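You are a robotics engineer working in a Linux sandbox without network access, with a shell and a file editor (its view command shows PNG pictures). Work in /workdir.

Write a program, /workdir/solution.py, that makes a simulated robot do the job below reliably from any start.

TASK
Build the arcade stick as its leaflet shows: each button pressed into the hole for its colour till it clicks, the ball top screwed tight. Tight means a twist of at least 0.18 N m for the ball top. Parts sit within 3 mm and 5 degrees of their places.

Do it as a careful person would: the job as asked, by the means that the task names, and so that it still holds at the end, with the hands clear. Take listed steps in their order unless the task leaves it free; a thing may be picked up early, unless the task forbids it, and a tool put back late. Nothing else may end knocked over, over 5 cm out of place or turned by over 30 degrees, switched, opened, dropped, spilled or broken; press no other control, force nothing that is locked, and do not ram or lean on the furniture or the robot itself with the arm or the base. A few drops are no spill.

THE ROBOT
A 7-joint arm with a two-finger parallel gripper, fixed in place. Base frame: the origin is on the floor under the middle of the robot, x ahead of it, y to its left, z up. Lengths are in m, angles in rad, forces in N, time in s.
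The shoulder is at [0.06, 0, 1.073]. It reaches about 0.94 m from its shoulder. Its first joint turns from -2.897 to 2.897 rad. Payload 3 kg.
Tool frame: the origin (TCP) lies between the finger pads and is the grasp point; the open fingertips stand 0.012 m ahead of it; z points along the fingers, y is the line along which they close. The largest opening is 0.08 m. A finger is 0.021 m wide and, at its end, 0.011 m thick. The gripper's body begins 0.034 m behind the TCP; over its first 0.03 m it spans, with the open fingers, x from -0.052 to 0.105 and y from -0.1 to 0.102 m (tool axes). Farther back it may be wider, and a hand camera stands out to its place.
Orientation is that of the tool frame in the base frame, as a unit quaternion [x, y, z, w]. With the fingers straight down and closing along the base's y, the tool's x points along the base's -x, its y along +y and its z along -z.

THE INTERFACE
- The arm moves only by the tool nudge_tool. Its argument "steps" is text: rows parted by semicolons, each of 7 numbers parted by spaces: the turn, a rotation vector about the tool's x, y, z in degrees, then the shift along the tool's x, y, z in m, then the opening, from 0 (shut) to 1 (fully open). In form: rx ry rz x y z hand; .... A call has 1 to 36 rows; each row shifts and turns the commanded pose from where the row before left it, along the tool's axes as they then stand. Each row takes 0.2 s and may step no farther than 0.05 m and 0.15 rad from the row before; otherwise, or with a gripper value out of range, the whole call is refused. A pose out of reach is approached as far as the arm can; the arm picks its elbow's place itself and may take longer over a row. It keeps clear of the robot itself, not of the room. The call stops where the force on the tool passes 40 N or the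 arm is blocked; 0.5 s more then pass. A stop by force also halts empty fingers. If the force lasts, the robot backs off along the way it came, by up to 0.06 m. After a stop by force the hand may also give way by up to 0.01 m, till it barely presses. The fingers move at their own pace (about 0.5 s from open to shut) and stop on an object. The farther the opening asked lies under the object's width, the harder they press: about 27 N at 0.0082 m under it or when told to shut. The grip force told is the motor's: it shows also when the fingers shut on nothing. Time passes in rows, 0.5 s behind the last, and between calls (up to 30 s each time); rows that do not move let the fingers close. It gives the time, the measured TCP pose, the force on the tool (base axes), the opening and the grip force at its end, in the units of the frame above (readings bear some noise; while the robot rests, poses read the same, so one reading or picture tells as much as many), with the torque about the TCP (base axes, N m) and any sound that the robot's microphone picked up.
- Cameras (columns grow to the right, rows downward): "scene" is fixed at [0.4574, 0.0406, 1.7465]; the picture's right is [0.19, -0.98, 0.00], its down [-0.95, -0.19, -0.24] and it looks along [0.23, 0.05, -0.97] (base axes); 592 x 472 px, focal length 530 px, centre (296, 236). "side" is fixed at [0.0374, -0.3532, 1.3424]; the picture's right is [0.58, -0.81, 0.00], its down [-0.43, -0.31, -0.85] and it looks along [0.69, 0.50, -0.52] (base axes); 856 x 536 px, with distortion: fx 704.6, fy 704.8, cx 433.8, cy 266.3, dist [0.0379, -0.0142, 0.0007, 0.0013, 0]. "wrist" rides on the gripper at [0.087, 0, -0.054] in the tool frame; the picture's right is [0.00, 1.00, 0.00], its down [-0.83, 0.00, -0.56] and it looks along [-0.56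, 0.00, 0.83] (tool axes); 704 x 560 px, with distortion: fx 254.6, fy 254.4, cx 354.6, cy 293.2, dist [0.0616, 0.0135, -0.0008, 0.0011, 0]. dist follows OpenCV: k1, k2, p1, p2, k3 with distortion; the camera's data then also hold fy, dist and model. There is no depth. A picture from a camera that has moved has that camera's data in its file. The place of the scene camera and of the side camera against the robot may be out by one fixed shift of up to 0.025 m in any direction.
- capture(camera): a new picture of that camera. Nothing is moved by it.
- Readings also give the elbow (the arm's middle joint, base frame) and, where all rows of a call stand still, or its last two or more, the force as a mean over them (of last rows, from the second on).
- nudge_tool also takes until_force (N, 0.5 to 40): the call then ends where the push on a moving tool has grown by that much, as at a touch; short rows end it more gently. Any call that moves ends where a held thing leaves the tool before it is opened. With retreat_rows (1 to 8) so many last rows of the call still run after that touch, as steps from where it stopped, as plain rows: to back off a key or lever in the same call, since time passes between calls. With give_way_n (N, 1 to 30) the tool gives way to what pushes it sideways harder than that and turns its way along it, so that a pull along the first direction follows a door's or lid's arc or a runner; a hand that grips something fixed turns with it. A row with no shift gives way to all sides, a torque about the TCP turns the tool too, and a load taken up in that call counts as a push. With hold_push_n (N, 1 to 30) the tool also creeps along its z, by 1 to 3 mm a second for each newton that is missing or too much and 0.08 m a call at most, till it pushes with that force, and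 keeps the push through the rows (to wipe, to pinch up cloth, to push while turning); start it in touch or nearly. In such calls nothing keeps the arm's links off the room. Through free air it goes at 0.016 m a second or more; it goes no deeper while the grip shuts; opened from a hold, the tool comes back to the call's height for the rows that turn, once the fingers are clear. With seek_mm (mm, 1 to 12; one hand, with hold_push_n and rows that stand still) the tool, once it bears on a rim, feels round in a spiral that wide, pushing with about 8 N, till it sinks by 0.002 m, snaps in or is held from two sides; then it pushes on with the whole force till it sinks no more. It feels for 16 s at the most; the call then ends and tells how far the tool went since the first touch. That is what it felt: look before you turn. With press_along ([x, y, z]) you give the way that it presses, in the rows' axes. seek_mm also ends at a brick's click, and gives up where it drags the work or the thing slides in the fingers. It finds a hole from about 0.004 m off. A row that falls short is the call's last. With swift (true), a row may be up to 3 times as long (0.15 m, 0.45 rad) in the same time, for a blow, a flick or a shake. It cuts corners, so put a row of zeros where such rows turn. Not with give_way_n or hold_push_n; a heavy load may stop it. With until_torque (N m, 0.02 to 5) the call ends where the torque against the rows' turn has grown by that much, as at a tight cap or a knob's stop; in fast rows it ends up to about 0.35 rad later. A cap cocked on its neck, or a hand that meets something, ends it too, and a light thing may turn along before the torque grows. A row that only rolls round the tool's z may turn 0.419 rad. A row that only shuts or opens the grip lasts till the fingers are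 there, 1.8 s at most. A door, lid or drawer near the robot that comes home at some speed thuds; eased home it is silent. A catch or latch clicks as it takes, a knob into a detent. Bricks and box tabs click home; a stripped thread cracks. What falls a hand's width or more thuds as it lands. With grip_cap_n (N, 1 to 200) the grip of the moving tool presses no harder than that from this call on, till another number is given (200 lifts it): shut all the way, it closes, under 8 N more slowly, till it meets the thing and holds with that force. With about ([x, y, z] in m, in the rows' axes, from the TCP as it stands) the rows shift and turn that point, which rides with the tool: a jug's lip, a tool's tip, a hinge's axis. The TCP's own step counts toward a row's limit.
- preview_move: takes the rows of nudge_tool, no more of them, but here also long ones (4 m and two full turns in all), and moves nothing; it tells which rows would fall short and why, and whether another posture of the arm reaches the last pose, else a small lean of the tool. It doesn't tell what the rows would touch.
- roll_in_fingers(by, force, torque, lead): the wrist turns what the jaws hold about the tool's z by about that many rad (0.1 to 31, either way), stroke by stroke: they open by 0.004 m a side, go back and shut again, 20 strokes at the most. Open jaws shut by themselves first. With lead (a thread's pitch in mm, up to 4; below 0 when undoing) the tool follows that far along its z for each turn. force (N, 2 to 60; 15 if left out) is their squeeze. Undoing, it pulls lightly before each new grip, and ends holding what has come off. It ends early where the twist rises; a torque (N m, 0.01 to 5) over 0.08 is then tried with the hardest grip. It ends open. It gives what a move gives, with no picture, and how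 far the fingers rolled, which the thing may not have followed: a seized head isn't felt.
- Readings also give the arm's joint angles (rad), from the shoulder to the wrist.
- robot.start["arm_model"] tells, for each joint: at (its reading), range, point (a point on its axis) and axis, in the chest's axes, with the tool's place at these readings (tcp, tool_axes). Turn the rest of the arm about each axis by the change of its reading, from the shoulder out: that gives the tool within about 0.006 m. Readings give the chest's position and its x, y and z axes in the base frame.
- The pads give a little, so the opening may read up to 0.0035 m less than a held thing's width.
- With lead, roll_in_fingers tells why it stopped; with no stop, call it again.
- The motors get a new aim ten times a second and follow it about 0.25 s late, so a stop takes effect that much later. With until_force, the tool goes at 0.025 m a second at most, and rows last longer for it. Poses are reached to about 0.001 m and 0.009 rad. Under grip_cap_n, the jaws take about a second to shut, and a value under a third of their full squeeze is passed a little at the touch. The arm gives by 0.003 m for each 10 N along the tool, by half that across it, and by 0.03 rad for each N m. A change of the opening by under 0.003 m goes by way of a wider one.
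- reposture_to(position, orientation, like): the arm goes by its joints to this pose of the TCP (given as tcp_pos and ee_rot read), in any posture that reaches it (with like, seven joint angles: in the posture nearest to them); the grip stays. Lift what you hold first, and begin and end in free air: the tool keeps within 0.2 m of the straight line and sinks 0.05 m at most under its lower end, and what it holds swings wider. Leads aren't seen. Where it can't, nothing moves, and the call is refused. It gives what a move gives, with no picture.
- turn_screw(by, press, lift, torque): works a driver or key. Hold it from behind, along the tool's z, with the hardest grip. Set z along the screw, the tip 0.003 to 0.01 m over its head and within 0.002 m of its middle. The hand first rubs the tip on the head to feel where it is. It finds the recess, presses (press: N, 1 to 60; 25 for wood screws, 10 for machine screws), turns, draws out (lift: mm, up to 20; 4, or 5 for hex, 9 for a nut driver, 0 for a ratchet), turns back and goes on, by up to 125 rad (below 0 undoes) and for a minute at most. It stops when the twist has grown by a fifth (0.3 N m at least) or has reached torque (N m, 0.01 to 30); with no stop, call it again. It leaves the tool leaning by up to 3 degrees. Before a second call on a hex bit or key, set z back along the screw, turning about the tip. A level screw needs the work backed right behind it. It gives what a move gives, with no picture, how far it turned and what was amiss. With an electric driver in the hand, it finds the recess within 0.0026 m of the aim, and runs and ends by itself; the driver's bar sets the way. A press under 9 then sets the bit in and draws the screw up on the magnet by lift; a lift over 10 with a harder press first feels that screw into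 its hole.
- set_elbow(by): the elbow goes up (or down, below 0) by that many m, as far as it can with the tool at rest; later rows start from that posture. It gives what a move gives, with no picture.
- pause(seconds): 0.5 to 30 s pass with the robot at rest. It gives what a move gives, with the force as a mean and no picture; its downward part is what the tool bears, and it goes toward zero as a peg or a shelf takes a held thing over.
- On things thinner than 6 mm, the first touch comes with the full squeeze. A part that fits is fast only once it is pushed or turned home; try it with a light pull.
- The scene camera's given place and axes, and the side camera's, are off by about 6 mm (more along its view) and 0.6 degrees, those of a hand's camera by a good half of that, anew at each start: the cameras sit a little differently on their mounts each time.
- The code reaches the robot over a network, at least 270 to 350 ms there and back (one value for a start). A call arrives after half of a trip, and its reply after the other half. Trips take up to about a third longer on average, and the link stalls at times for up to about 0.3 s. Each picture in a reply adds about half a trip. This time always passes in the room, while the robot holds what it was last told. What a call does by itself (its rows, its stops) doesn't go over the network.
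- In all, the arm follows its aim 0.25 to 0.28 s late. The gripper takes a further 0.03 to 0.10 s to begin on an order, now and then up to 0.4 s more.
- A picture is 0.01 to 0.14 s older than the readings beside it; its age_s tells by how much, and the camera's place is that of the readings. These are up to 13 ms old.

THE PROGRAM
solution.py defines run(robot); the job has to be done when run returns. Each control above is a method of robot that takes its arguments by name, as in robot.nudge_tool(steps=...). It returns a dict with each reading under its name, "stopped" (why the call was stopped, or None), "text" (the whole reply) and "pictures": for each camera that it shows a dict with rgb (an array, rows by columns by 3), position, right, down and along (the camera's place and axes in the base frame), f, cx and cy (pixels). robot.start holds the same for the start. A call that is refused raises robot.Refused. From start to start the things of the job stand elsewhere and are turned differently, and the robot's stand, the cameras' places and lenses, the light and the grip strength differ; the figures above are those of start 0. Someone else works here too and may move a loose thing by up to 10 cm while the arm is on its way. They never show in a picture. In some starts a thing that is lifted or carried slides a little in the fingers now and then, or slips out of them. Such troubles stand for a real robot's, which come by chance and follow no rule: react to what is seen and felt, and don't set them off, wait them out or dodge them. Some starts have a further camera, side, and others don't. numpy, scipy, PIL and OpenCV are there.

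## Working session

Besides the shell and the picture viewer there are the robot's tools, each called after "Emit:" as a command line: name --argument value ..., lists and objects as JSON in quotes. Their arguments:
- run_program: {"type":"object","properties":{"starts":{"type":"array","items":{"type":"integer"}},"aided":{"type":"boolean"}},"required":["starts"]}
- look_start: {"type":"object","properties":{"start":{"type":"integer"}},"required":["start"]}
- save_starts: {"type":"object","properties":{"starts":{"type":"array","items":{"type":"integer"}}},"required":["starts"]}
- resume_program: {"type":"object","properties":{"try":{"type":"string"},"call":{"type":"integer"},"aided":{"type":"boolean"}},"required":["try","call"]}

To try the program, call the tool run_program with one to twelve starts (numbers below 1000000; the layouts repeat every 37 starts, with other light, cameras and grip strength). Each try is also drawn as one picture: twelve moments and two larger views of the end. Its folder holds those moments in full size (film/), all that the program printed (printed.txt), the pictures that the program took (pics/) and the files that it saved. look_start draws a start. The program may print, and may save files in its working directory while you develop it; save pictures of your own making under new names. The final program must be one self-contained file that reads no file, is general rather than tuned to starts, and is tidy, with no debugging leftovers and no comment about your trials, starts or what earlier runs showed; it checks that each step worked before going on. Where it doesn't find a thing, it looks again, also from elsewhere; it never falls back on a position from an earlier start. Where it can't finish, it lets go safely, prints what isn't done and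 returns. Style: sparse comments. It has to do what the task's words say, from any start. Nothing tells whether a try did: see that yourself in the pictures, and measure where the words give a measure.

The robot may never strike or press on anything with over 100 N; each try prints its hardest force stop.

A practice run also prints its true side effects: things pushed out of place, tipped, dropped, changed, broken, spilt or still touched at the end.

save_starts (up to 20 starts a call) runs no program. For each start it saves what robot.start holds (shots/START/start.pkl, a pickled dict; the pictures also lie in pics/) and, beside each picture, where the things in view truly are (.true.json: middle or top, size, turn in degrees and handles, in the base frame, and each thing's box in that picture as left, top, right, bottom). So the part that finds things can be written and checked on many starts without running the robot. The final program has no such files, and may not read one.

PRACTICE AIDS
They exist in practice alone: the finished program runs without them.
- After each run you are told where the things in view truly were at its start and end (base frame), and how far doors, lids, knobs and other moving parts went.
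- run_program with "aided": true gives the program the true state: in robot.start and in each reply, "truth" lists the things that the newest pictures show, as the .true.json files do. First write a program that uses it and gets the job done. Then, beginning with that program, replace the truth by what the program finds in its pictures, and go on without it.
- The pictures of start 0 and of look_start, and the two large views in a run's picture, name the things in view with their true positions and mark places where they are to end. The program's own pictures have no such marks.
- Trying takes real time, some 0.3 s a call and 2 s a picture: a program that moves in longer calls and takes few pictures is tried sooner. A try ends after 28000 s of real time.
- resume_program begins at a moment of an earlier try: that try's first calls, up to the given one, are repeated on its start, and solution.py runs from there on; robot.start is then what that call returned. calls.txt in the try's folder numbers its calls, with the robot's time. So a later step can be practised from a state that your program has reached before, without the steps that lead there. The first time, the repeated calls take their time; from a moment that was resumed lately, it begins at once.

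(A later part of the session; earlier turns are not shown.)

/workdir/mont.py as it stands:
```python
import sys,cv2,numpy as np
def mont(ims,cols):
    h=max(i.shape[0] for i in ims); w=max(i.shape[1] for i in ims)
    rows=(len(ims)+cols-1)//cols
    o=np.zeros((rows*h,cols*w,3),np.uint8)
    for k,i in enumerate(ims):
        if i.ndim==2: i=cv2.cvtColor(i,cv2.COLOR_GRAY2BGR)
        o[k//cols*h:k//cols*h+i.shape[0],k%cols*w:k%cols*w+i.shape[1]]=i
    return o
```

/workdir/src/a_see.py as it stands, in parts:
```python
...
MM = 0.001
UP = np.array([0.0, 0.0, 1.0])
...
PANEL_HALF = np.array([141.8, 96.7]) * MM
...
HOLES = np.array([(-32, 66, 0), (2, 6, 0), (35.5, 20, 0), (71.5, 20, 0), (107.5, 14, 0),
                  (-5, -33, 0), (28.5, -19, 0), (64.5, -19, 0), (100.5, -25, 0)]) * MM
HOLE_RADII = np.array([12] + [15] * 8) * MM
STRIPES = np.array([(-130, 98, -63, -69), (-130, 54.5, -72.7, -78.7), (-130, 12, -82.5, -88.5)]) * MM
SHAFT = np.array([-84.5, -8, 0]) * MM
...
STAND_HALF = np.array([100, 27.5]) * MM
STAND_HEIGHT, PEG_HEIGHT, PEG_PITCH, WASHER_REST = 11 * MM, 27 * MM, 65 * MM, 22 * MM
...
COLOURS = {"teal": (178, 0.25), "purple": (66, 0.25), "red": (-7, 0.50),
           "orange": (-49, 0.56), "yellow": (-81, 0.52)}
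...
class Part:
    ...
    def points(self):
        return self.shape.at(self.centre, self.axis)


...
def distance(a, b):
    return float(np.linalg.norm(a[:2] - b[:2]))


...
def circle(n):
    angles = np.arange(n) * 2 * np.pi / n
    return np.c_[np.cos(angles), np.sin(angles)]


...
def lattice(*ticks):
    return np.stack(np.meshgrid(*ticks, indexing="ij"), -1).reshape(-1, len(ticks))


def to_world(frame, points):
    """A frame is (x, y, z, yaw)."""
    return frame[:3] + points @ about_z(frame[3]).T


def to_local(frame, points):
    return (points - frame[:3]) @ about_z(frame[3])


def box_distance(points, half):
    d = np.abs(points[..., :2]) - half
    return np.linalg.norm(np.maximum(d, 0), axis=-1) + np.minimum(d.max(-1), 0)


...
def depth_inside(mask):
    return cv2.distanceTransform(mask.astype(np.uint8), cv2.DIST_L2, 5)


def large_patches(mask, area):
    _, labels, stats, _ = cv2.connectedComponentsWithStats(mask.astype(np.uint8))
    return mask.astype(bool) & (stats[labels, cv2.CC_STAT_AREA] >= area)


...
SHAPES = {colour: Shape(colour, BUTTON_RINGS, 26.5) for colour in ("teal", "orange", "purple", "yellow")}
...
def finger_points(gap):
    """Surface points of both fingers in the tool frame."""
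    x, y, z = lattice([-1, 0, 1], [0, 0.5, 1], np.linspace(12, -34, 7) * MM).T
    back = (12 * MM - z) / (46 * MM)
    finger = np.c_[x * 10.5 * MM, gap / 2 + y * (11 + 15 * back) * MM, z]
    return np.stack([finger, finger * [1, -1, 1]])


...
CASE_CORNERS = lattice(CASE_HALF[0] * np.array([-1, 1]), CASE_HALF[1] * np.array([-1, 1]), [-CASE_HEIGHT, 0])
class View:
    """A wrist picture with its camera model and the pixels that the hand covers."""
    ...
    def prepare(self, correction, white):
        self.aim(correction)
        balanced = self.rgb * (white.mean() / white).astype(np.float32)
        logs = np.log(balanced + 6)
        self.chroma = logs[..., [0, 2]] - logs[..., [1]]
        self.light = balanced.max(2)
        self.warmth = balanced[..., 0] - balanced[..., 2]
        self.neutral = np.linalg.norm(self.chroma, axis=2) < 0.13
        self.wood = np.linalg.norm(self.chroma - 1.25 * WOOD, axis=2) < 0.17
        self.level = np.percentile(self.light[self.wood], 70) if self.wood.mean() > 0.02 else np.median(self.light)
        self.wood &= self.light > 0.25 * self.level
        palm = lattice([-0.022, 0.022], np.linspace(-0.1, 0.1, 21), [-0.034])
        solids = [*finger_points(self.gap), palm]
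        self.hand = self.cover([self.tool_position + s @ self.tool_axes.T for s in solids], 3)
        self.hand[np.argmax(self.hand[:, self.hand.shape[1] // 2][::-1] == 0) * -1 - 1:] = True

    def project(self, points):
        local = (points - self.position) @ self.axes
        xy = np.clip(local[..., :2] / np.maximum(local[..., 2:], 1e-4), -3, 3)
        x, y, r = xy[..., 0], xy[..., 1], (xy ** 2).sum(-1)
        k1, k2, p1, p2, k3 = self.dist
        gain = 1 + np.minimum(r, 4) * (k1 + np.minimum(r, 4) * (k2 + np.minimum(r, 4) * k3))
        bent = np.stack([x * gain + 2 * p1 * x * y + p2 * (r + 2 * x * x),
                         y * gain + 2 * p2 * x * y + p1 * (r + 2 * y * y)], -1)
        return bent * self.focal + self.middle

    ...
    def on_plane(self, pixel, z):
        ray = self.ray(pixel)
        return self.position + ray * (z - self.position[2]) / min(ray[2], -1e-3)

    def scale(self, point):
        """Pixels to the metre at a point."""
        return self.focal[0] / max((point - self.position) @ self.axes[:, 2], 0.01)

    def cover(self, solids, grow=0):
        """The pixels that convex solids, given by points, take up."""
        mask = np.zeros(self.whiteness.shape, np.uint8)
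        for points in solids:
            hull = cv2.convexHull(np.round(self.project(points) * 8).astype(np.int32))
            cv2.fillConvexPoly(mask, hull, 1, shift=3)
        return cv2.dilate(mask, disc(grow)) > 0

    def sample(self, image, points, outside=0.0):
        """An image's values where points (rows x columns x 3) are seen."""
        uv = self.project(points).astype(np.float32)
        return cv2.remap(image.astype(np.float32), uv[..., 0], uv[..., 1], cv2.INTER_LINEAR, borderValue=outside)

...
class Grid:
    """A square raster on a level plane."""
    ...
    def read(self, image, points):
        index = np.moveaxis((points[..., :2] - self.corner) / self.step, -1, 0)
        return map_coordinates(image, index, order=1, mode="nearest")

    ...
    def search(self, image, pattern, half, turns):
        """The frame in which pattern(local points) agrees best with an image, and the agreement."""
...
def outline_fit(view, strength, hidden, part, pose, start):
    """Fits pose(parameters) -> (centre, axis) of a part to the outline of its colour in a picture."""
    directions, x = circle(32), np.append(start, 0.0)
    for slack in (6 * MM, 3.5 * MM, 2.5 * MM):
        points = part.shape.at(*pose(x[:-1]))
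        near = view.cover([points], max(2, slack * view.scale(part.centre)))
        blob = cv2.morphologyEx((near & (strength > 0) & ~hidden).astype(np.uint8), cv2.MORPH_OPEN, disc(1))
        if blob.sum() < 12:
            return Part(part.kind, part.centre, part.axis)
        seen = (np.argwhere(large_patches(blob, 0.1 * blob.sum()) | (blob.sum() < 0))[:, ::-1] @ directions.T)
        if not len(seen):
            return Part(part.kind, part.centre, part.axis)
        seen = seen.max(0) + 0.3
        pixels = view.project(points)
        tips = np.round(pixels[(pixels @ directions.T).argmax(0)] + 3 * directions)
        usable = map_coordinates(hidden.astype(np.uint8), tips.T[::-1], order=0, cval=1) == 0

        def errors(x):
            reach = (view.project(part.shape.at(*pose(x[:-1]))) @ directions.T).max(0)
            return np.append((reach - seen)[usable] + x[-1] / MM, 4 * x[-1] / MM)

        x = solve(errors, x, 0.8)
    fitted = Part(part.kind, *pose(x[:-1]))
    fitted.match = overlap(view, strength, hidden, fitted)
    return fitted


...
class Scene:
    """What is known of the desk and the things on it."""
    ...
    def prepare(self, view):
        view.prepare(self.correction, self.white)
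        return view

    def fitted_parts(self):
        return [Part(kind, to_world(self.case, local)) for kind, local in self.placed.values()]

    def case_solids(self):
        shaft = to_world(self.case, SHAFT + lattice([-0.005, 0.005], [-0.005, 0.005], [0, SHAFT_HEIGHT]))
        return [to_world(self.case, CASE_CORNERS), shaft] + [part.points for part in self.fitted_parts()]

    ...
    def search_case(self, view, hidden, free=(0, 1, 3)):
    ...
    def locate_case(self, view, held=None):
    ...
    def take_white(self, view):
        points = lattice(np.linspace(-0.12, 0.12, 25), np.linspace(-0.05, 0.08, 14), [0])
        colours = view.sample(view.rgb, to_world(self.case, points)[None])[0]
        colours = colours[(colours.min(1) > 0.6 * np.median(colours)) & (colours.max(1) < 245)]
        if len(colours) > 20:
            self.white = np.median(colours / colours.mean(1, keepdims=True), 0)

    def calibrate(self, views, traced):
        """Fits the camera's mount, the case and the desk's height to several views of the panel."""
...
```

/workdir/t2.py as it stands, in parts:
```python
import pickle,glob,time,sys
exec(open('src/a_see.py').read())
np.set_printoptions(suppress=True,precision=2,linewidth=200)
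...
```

```bash
cd /workdir; python - <<'E'
s=open('src/a_see.py').read()
s=s.replace("[(-130, 98, -63, -69), (-130, 54.5, -72.7, -78.7), (-130, 12, -82.5, -88.5)]","[(-130, 98, -62.4, -68.7), (-130, 54, -72.2, -78.5), (-130, 12, -82, -88.3)]")
s=s.replace("""        self.hand[np.argmax(self.hand[:, self.hand.shape[1] // 2][::-1] == 0) * -1 - 1:] = True
""","""        self.hand[int(self.project(tool_point(self, [0.022, 0, -0.034]))[1]):] = True
""").replace("self.tool_position + s @ self.tool_axes.T for s in solids","self.from_tool(s) for s in solids").replace("tool_point(self, [0.022, 0, -0.034])","self.from_tool([0.022, 0, -0.034])")
s=s.replace("""        palm = lattice([-0.022, 0.022], np.linspace(-0.1, 0.1, 21), [-0.034])
        solids = [*finger_points(self.gap), palm]
        self.hand = self.cover([self.from_tool(s) for s in solids], 3)
""","""        self.hand = self.cover(self.from_tool(finger_points(self.gap)), 3)
""")
s=s.replace("""    def project(self, points):
        local""","""    def from_tool(self, points):
        return self.tool_position + np.asarray(points) @ self.tool_axes.T

    def project(self, points):
        local""")
s=s.replace("""        seen = (np.argwhere(large_patches(blob, 0.1 * blob.sum()) | (blob.sum() < 0))[:, ::-1] @ directions.T)
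        if not len(seen):
            return Part(part.kind, part.centre, part.axis)
        seen = seen.max(0) + 0.3
""","""        seen = (np.argwhere(blob)[:, ::-1] @ directions.T).max(0) + 0.3
""").replace("""        if blob.sum() < 12:""","""        blob = large_patches(blob, 0.1 * blob.sum())
        if blob.sum() < 12:""")
s+='''
    def resting_height(self, point, part):
        """The height of a part's centre when it rests at this place."""
        if part.kind == "washer" and self.stand is not None and distance(point, self.stand) < 15 * MM:
            floor = self.desk + WASHER_REST
        elif box_distance(to_local(self.case, point), PANEL_HALF) < 0:
            floor = self.case[2]
        elif self.stand is not None and box_distance(to_local(self.stand, point), STAND_HALF) < 0:
            floor = self.desk + STAND_HEIGHT
        else:
            floor = self.desk
        return floor + part.centre[2] - part.points[:, 2].min()

    def covered(self, view, held=None):
        """The pixels in which no loose part can be made out."""
        holes = [to_world(self.case, hole + np.pad((r + MM) * circle(24), ((0, 0), (0, 1))))
                 for hole, r in zip(HOLES, HOLE_RADII)]
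        inner = to_world(self.case, CASE_CORNERS[1::2] * [0.96, 0.94, 0])
        walls = view.cover(self.case_solids()[:1], 1) & ~view.cover([inner])
        fitted = [part.points for part in self.fitted_parts() + ([held] if held else [])]
        return view.hand | walls | view.cover(holes + fitted, 2)

    def detect(self, view, held=None):
        """The loose parts that a picture shows, roughly placed."""
        hidden, panel = self.covered(view, held), view.cover(self.case_solids()[:1])
        strengths = {colour: view.strength(colour) for colour in [*COLOURS, "black"]}
        ground = view.wood | panel | np.any([strengths[colour] > 0 for colour in COLOURS], 0)
        found = []
        for colour, strength in strengths.items():
            mask = ((strength > 0) & ~hidden).astype(np.uint8)
            outlines, _ = cv2.findContours(mask, cv2.RETR_CCOMP, cv2.CHAIN_APPROX_SIMPLE)
            for outline in outlines:
                spot = view.on_plane(outline.mean((0, 1)), self.desk + 0.03)
                if cv2.contourArea(outline) < (22 * MM * view.scale(spot)) ** 2:
                    cv2.fillPoly(mask, [outline], 1)
            depth = depth_inside(mask)
            for _ in range(25):
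                _, radius, _, pixel = cv2.minMaxLoc(depth)
                if radius < 1.9:
                    break
                cv2.circle(depth, pixel, int(1.8 * radius + 2), 0, -1)
                part = self.identify(view, colour, strength, hidden, ground, pixel, radius)
                if part:
                    found.append(part)
        kept = []
        for part in sorted(found, key=lambda p: -p.match):
            if all(distance(part.centre, other.centre) > 18 * MM for other in kept):
                kept.append(part)
        return kept

    def identify(self, view, colour, strength, hidden, ground, pixel, radius):
        spot = view.on_plane(pixel, self.case[2] + 13 * MM)
        if box_distance(to_local(self.case, spot), PANEL_HALF) > 0:
            spot = view.on_plane(pixel, self.desk + 15 * MM)
        if distance(spot, view.position) > 0.55 or not self.in_open(view, spot):
            return None
        best = None
        for kind, shape in SHAPES.items():
            if shape.colour == colour and 0.45 < radius / view.scale(spot) / shape.radius < 1.35:
                part = Part(kind, spot)
                part.centre = view.on_plane(pixel, self.resting_height(spot, part))
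                if kind == "washer" and part.centre[2] < self.case[2]:
                    part.centre = view.on_plane(pixel, self.desk + WASHER_REST + MM)
                z = part.centre[2]
                part = outline_fit(view, strength, hidden, part, lambda x: (np.append(x, z), UP), part.centre[:2])
                if best is None or part.match > best.match:
                    best = part
        if best is None or best.match < 0.45:
            return None
        pixels = view.scale(spot) * MM
        ring = view.cover([best.points], 9 * pixels + 2) & ~view.cover([best.points], 3 * pixels + 1) & ~hidden
        return best if ring.any() and ground[ring].mean() > 0.4 else None

    def in_open(self, view, point):
        """Whether a point is over the desk, with no clutter between it and the camera."""
        if self.grid is None:
            return True
        sight = point + np.linspace(0, 1, 40)[:, None] * (view.position - point)
        return self.grid.read(self.inside_desk, point[None])[0] > 5 * MM and self.clutter_gaps(sight).min() > 0

    def locate_stand(self, view):
        grid = Grid(self.case, self.desk + STAND_HEIGHT, 0.55, 3 * MM)
        usable = view.wood & ~view.hand & ~view.cover(self.case_solids(), 4)
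        tint = np.clip((-view.chroma[..., 1] - 0.5 * view.chroma[..., 0] - 0.13) / 0.13, 0, 1)
        image = view.sample((2 * tint - 1) * usable, grid.points)
        frame, score = grid.search(image, stand_pattern, 0.12, np.radians(np.arange(0, 180, 6)))
        return frame, score / 2
'''
open('src/a_see.py','w').write(s)
E
cat > t3.py <<'E'
import pickle,glob,time,sys
exec(open('src/a_see.py').read())
from mont import mont
np.set_printoptions(suppress=True,precision=1,linewidth=200)
def load(f):
    S=pickle.load(open(f,'rb')); sc=Scene()
    V=[sc.prepare(View(c,c['tcp'],c['Rt'],c['w'])) for c in S]
    R=[sc.search_case(v,v.hand,(0,1,2,3)) for v in V[3:9]]
    sc.case=R[0][0]; sc.take_white(V[3])
    ids=[i for i in range(6) if R[i][1]>.5 and distance(R[i][0],R[0][0])<.02]
    sc.calibrate([V[i+3] for i in ids],[R[i][2] for i in ids])
    return S,sc
if __name__=='__main__':
  C={}
  for f in sorted(glob.glob('runs/012_*/shots.pkl')):
    S,sc=load(f); C[f]=(sc.correction,sc.edge_bias,sc.white,sc.desk,sc.case)
  pickle.dump(C,open('cal.pkl','wb'))
E
python t3.py; cat > t4.py <<'E'
import pickle,glob,time,sys
exec(open('src/a_see.py').read())
from mont import mont
np.set_printoptions(suppress=True,precision=1,linewidth=200)
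C=pickle.load(open('cal.pkl','rb')); ims=[]
NAME={'start':'small','sleeve':'shaft','washer':'dust','ball':'ball'}
for f in list(C)[:12]:
    S=pickle.load(open(f,'rb')); sc=Scene(); sc.correction,sc.edge_bias,sc.white,sc.desk,sc.case=C[f]
    for i in (1,3,9):
        c=S[i]; v=sc.prepare(View(c,c['tcp'],c['Rt'],c['w'])); sc.locate_case(v); t=time.time(); D=sc.detect(v); t=time.time()-t; st,ss=sc.locate_stand(v)
        o=[]; im=c['rgb'][...,::-1].copy()
        for p in D:
            T=[a for a in c['truth'] if a['name'].startswith(NAME.get(p.kind,'arcade b'))]
            e=min([distance(p.centre,np.array(a['centre'])) for a in T]+[.999])*1000
            o.append('%s%d/%d'%(p.kind[:2],e,p.match*100)+('!!' if e>6 else ''))
            cv2.polylines(im,[cv2.convexHull((v.project(p.points)*8).astype(np.int32))],True,(0,255,0) if e<6 else (0,0,255),1,cv2.LINE_AA,3)
        cv2.polylines(im,[cv2.convexHull((v.project(to_world(st,lattice([-.1,.1],[-.0275,.0275],[0])))*8).astype(np.int32))],True,(255,0,0),1,cv2.LINE_AA,3)
        print(f[14:17],i,len(D),'t%.1f'%t,'stand %.2f'%ss,' '.join(o)); 
        if f[14:16] in sys.argv[1:]: ims.append(im[:420])
cv2.imwrite('v/a.png',mont(ims,3))
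E
python t4.py 37 47 63 72
```

```text
37/ 1 7 t1.2 stand 0.58 ye1/78 ye2/74 or2/68 or2/64 te3/63 pu3/61 st104/54!!
37/ 3 15 t3.1 stand 0.56 ye1/87 ba1/83 or0/82 ye1/81 or1/81 st519/77!! te429/74!! sl0/69 pu2/68 te4/67 te1/67 pu3/65 wa1/63 st2/47 ba368/45!!
37/ 9 12 t2.2 stand 0.54 ye0/91 or0/86 ba1/86 te0/85 ye1/83 or0/82 sl0/79 wa1/76 pu2/70 pu4/69 te4/67 st3/50
42/ 1 10 t1.7 stand 0.59 ba1/85 ye3/82 ye3/81 te2/72 or2/68 pu3/66 pu4/66 te3/65 or2/61 st65/57!!
42/ 3 14 t4.2 stand 0.63 ba1/90 ye4/90 te10/90!! ye3/86 or2/84 pu4/74 pu4/73 te448/70!! wa0/68 te4/68 st387/62!! st4/50 sl125/47!! st648/46!!
42/ 9 10 t2.0 stand 0.58 ba1/92 ye2/88 ye3/88 te1/87 te6/83!! or2/82 wa0/75 pu3/73 pu4/71 st4/51
44/ 1 10 t1.2 stand 0.54 or1/81 ba0/81 ye3/81 ye3/80 te2/70 sl321/69!! pu3/66 or2/66 st272/62!! te4/61
44/ 3 12 t4.0 stand 0.58 ye2/89 ba1/87 te6/82!! or2/81 ye3/81 pu2/75 or1/71 te3/68 wa1/68 pu3/67 st3/62 sl330/54!!
44/ 9 11 t2.9 stand 0.57 ye1/94 ba0/90 ye2/84 or0/82 te0/77 pu2/75 te2/74 wa0/73 or1/72 st1/71 pu3/68
47/ 1 8 t1.5 stand 0.58 ba2/83 ye4/78 te3/66 or4/66 pu5/65 te5/62 pu5/62 st5/51
47/ 3 13 t3.4 stand 0.48 st249/84!! ba2/82 or1/80 ye2/79 ye3/76 te351/72!! pu3/71 pu3/70 or3/69 te3/68 te3/67 wa2/65 st5/52
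47/ 9 13 t3.1 stand 0.45 ye2/87 ba1/85 ye4/84 te2/77 or2/76 or4/74 wa1/70 pu4/70 st228/70!! te4/68 pu4/67 st5/58 sl3/48
52/ 1 11 t1.7 stand 0.56 ye2/88 ba2/77 ye2/77 pu3/75 pu3/72 te1/70 or2/69 te3/68 or2/66 sl45/66!! st190/66!!
52/ 3 13 t4.4 stand 0.55 ye2/88 ba2/87 ye3/83 or1/81 te5/73 pu3/73 te3/71 pu3/71 te366/70!! wa0/69 st0/68 st484/63!! sl1/61
52/ 9 11 t2.7 stand 0.49 ba2/90 or4/89 ye1/87 or2/84 st0/84 pu1/80 pu2/79 te8/79!! te1/77 wa0/76 sl1/72
53/ 1 10 t1.5 stand 0.58 ye2/86 ba2/79 ye3/78 or1/78 or2/72 pu2/72 st131/63!! te3/63 te3/57 st3/50
53/ 3 11 t4.1 stand 0.63 ye2/87 or1/83 ba2/79 wa470/77!! st379/77!! or2/75 te273/71!! te3/67 sl232/65!! pu4/65 te3/65
53/ 9 13 t3.1 stand 0.59 st317/94!! or1/93 ye1/91 ye2/87 ba2/85 pu1/82 wa1/78 or2/74 st0/71 te3/70 st349/66!! sl1/66 pu4/64
56/ 1 9 t1.0 stand 0.49 ye3/83 ye3/80 ba2/78 or1/78 or2/69 te5/67 pu5/66 te5/61 st70/59!!
56/ 3 12 t3.5 stand 0.53 or3/93 ye1/89 ye2/86 ba2/84 st491/75!! te4/73 te3/72 pu3/69 te263/67!! or1/67 wa0/65 pu5/65
56/ 9 11 t2.9 stand 0.54 ye2/90 ye1/89 or1/87 ba1/86 or1/80 te4/74 pu3/72 te3/71 wa0/70 pu5/69 st5/47
63/ 1 10 t2.2 stand 0.51 ba1/86 te0/80 ye1/78 pu1/76 ye2/75 te1/73 pu3/72 st177/67!! or0/67 st0/52
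63/ 3 13 t4.0 stand 0.53 ye2/92 ye0/86 or3/80 te1/76 ba780/76!! pu2/75 or0/74 te1/72 wa2/71 pu3/71 te277/69!! st653/67!! st0/62
63/ 9 9 t2.5 stand 0.49 ba1/94 te0/94 ye0/91 ye0/90 pu6/82!! wa0/79 pu3/75 st1/68 sl0/65
65/ 1 10 t1.1 stand 0.53 ye2/86 ba0/85 ye1/80 sl313/69!! or2/69 pu3/68 te2/68 wa1/66 te3/65 or2/63
65/ 3 12 t3.6 stand 0.56 ye1/88 ba1/84 or1/82 pu2/75 or1/74 te2/72 te3/71 wa1/70 pu3/70 te528/69!! st652/69!! st2/59
65/ 9 12 t3.2 stand 0.49 te0/94 ye1/89 ba0/89 ye1/89 or1/83 or1/80 wa0/77 te3/74 pu2/74 pu3/69 st1/68 sl0/47
68/ 1 11 t2.2 stand 0.52 ye1/93 ba0/83 ye2/75 st247/70!! pu3/69 te2/69 te2/69 pu3/66 st2/55 or4/51 or3/48
68/ 3 13 t3.0 stand 0.53 ye1/88 ba0/85 ye0/81 wa336/78!! or1/74 pu2/73 te2/72 wa1/72 or0/72 pu2/70 te3/65 sl0/60 st99/49!!
68/ 9 9 t2.4 stand 0.38 ba0/87 pu1/84 ye0/84 or1/82 te0/81 wa0/78 pu3/73 st1/71 sl0/61
72/ 1 11 t1.2 stand 0.48 ye3/81 ye4/78 ba2/77 pu2/74 te3/73 pu4/67 te6/66!! sl49/64!! or3/63 or2/60 st150/60!!
72/ 3 13 t3.1 stand 0.43 ba0/87 ye1/84 or0/78 st470/78!! pu2/77 ye4/73 pu4/73 te297/70!! st2/69 sl333/68!! te4/68 te4/64 st48/51!!
72/ 9 10 t2.2 stand 0.39 ye0/86 ba1/85 ye3/83 pu1/81 st1/80 te2/77 wa1/76 pu3/74 or0/72 te4/71
73/ 1 12 t0.8 stand 0.48 ba0/85 ye1/77 te1/75 ye1/74 pu2/72 or1/68 pu1/66 st225/66!! te3/65 or1/62 sl331/60!! sl0/57
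73/ 3 14 t2.5 stand 0.47 st563/86!! ba0/85 ye1/84 ye1/82 or0/81 pu2/77 or0/75 te494/74!! pu2/72 te3/72 wa1/66 st2/64 te3/64 ba381/52!!
73/ 9 12 t2.1 stand 0.48 ba0/88 ye1/88 ye1/85 or0/85 st0/84 pu1/81 pu2/80 or0/79 wa0/75 sl0/70 te2/68 sl369/45!!
```

View /workdir/v/a.png

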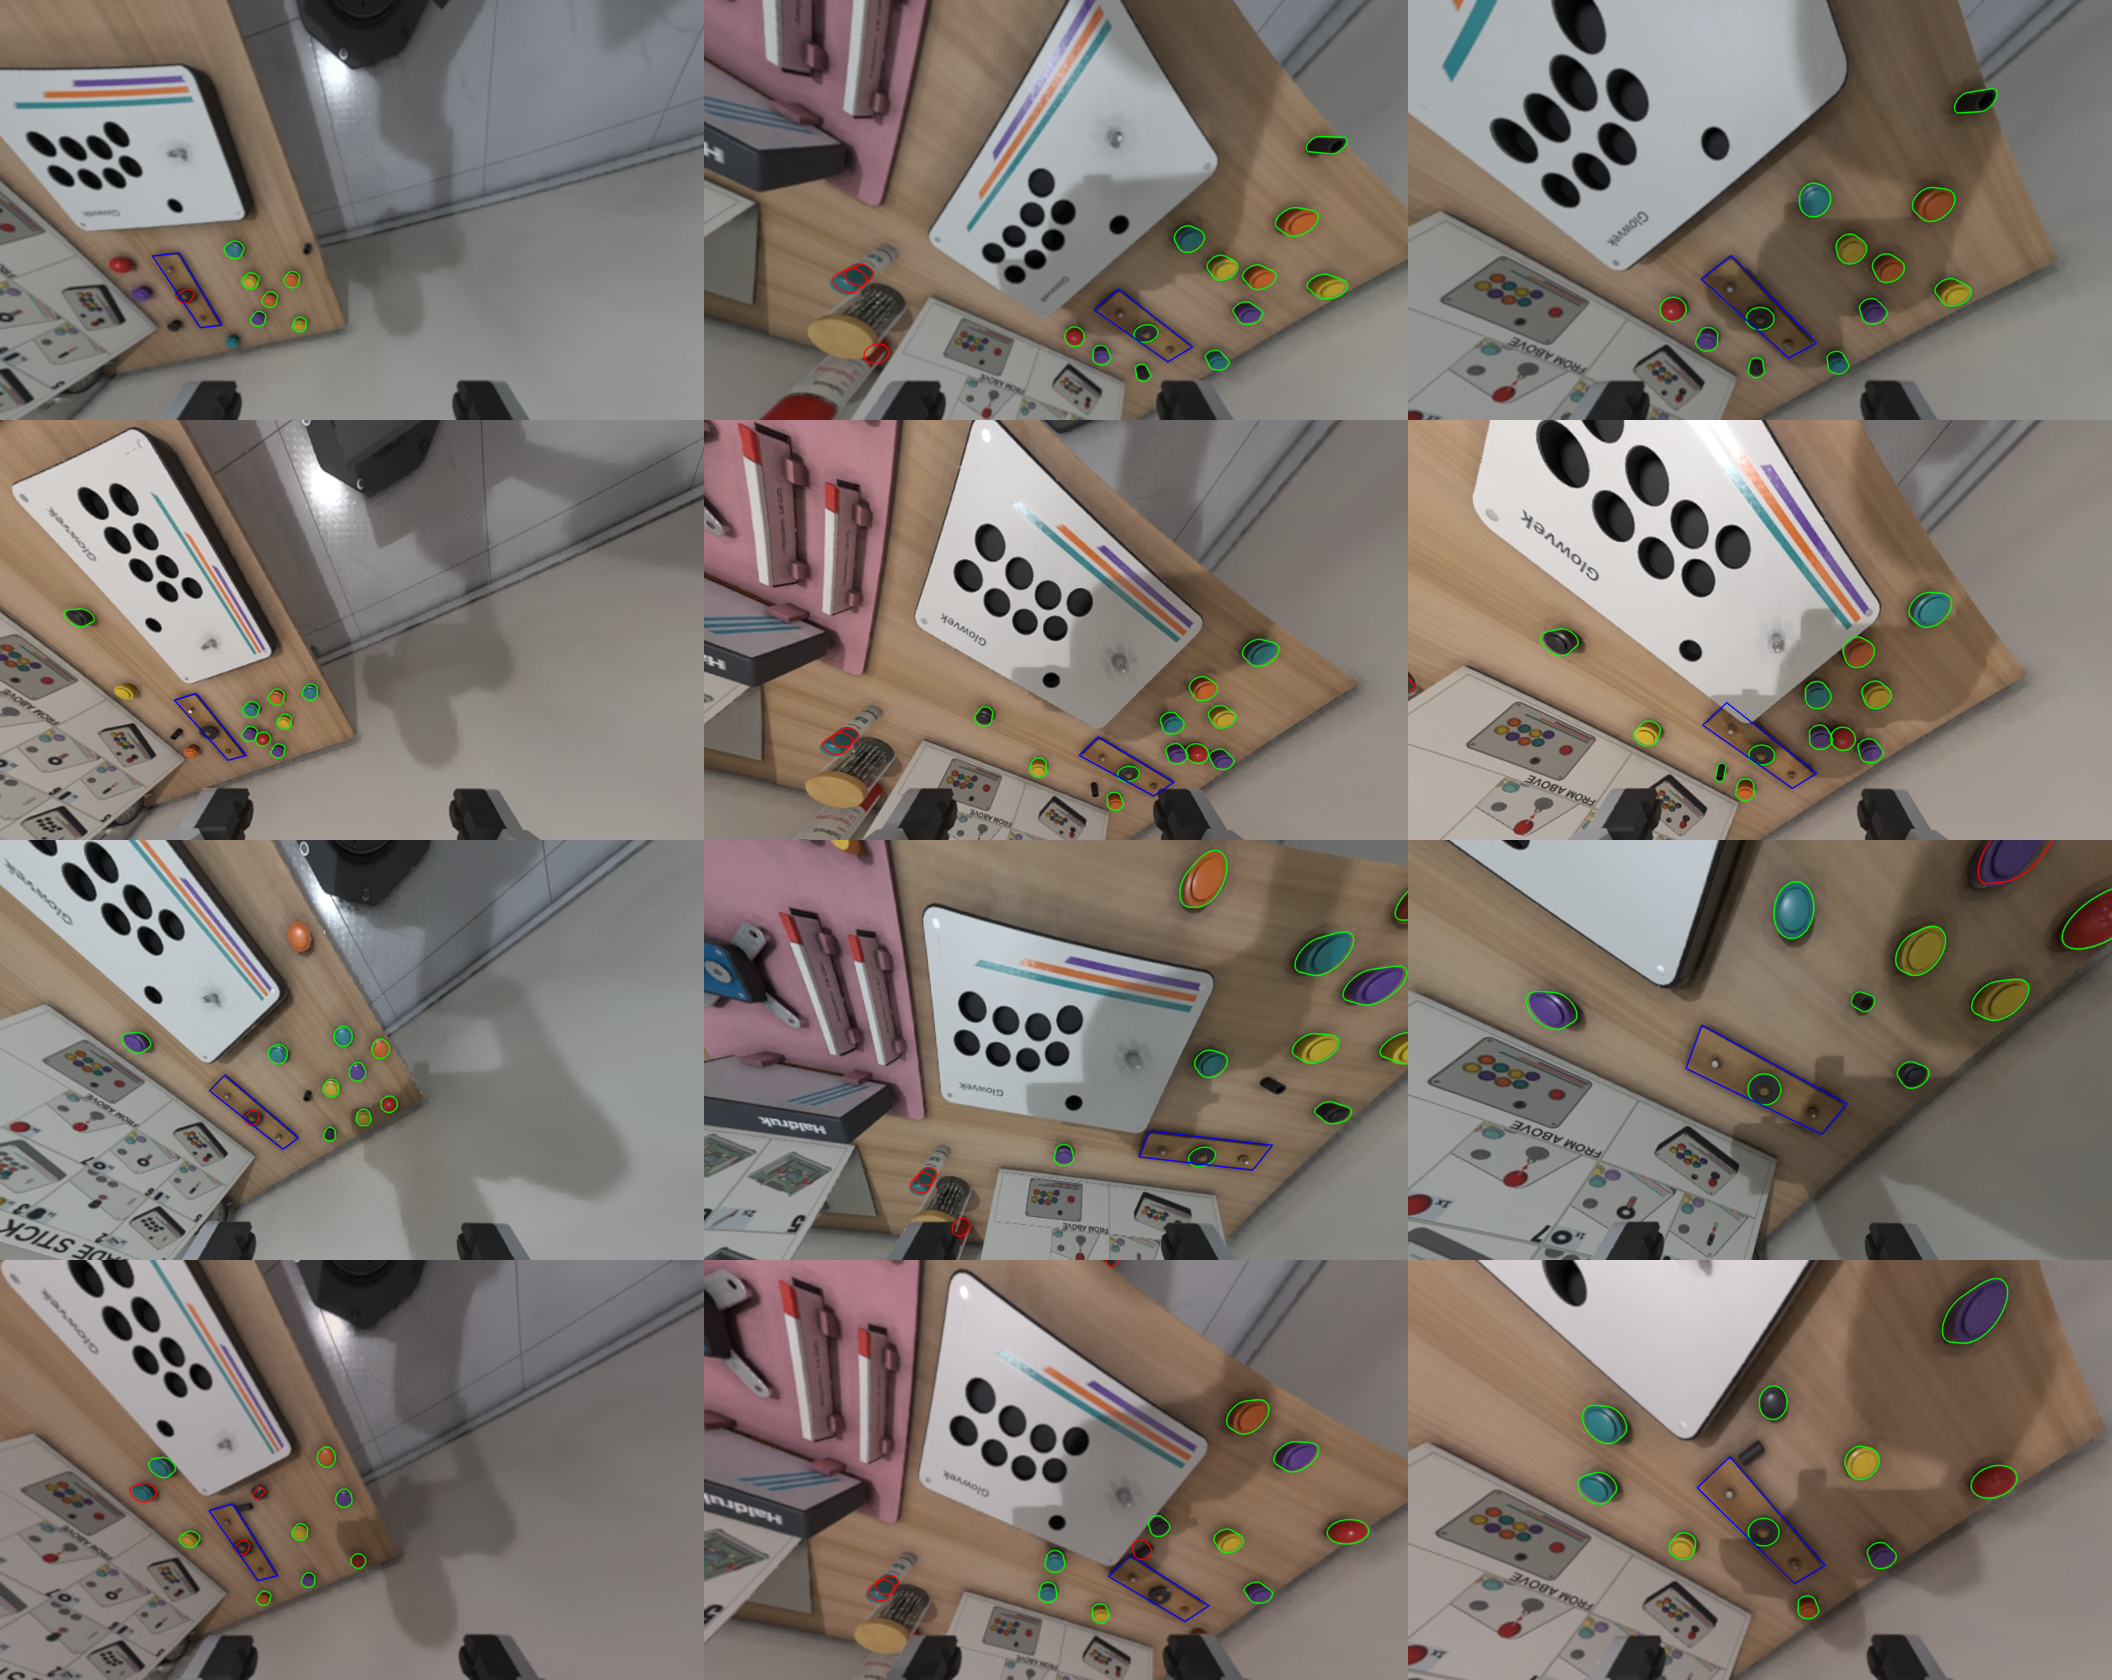

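```bash
cd /workdir; cat > t5.py <<'E'
import pickle,glob,time,sys
exec(open('src/a_see.py').read())
from mont import mont
C=pickle.load(open('cal.pkl','rb')); ims=[]
for f in list(C)[::2]:
    S=pickle.load(open(f,'rb')); sc=Scene(); sc.correction,sc.edge_bias,sc.white,sc.desk,sc.case=C[f]
    c=S[9]; v=sc.prepare(View(c,c['tcp'],c['Rt'],c['w'])); n=0
    T=sorted([a for a in c['truth'] if 'case' not in a['name']],key=lambda a:'arcade' in a['name'])
    for a in T:
        u=v.project(np.array(a['centre'])).astype(int); r=int(.032*v.scale(np.array(a['centre'])))
        if not(r<u[0]<704-r and r<u[1]<400) or n>=7 or 'ball' in a['name'] or 'nut' in a['name']: continue
        sl=np.s_[u[1]-r:u[1]+r,u[0]-r:u[0]+r]; ch=v.chroma[sl]
        A=np.clip(c['rgb'][sl][...,::-1]*(170/v.level),0,255).astype(np.uint8); B=np.clip(np.dstack([128+ch[...,1]*200,128+0*ch[...,0],128+ch[...,0]*200]),0,255).astype(np.uint8)
        ims.append(np.hstack([cv2.resize(x,(120,120),interpolation=cv2.INTER_CUBIC) for x in (A,B)])); n+=1
cv2.imwrite('v/a.png',mont(ims,7))
E
python t5.py
```

```text
(no output)
```

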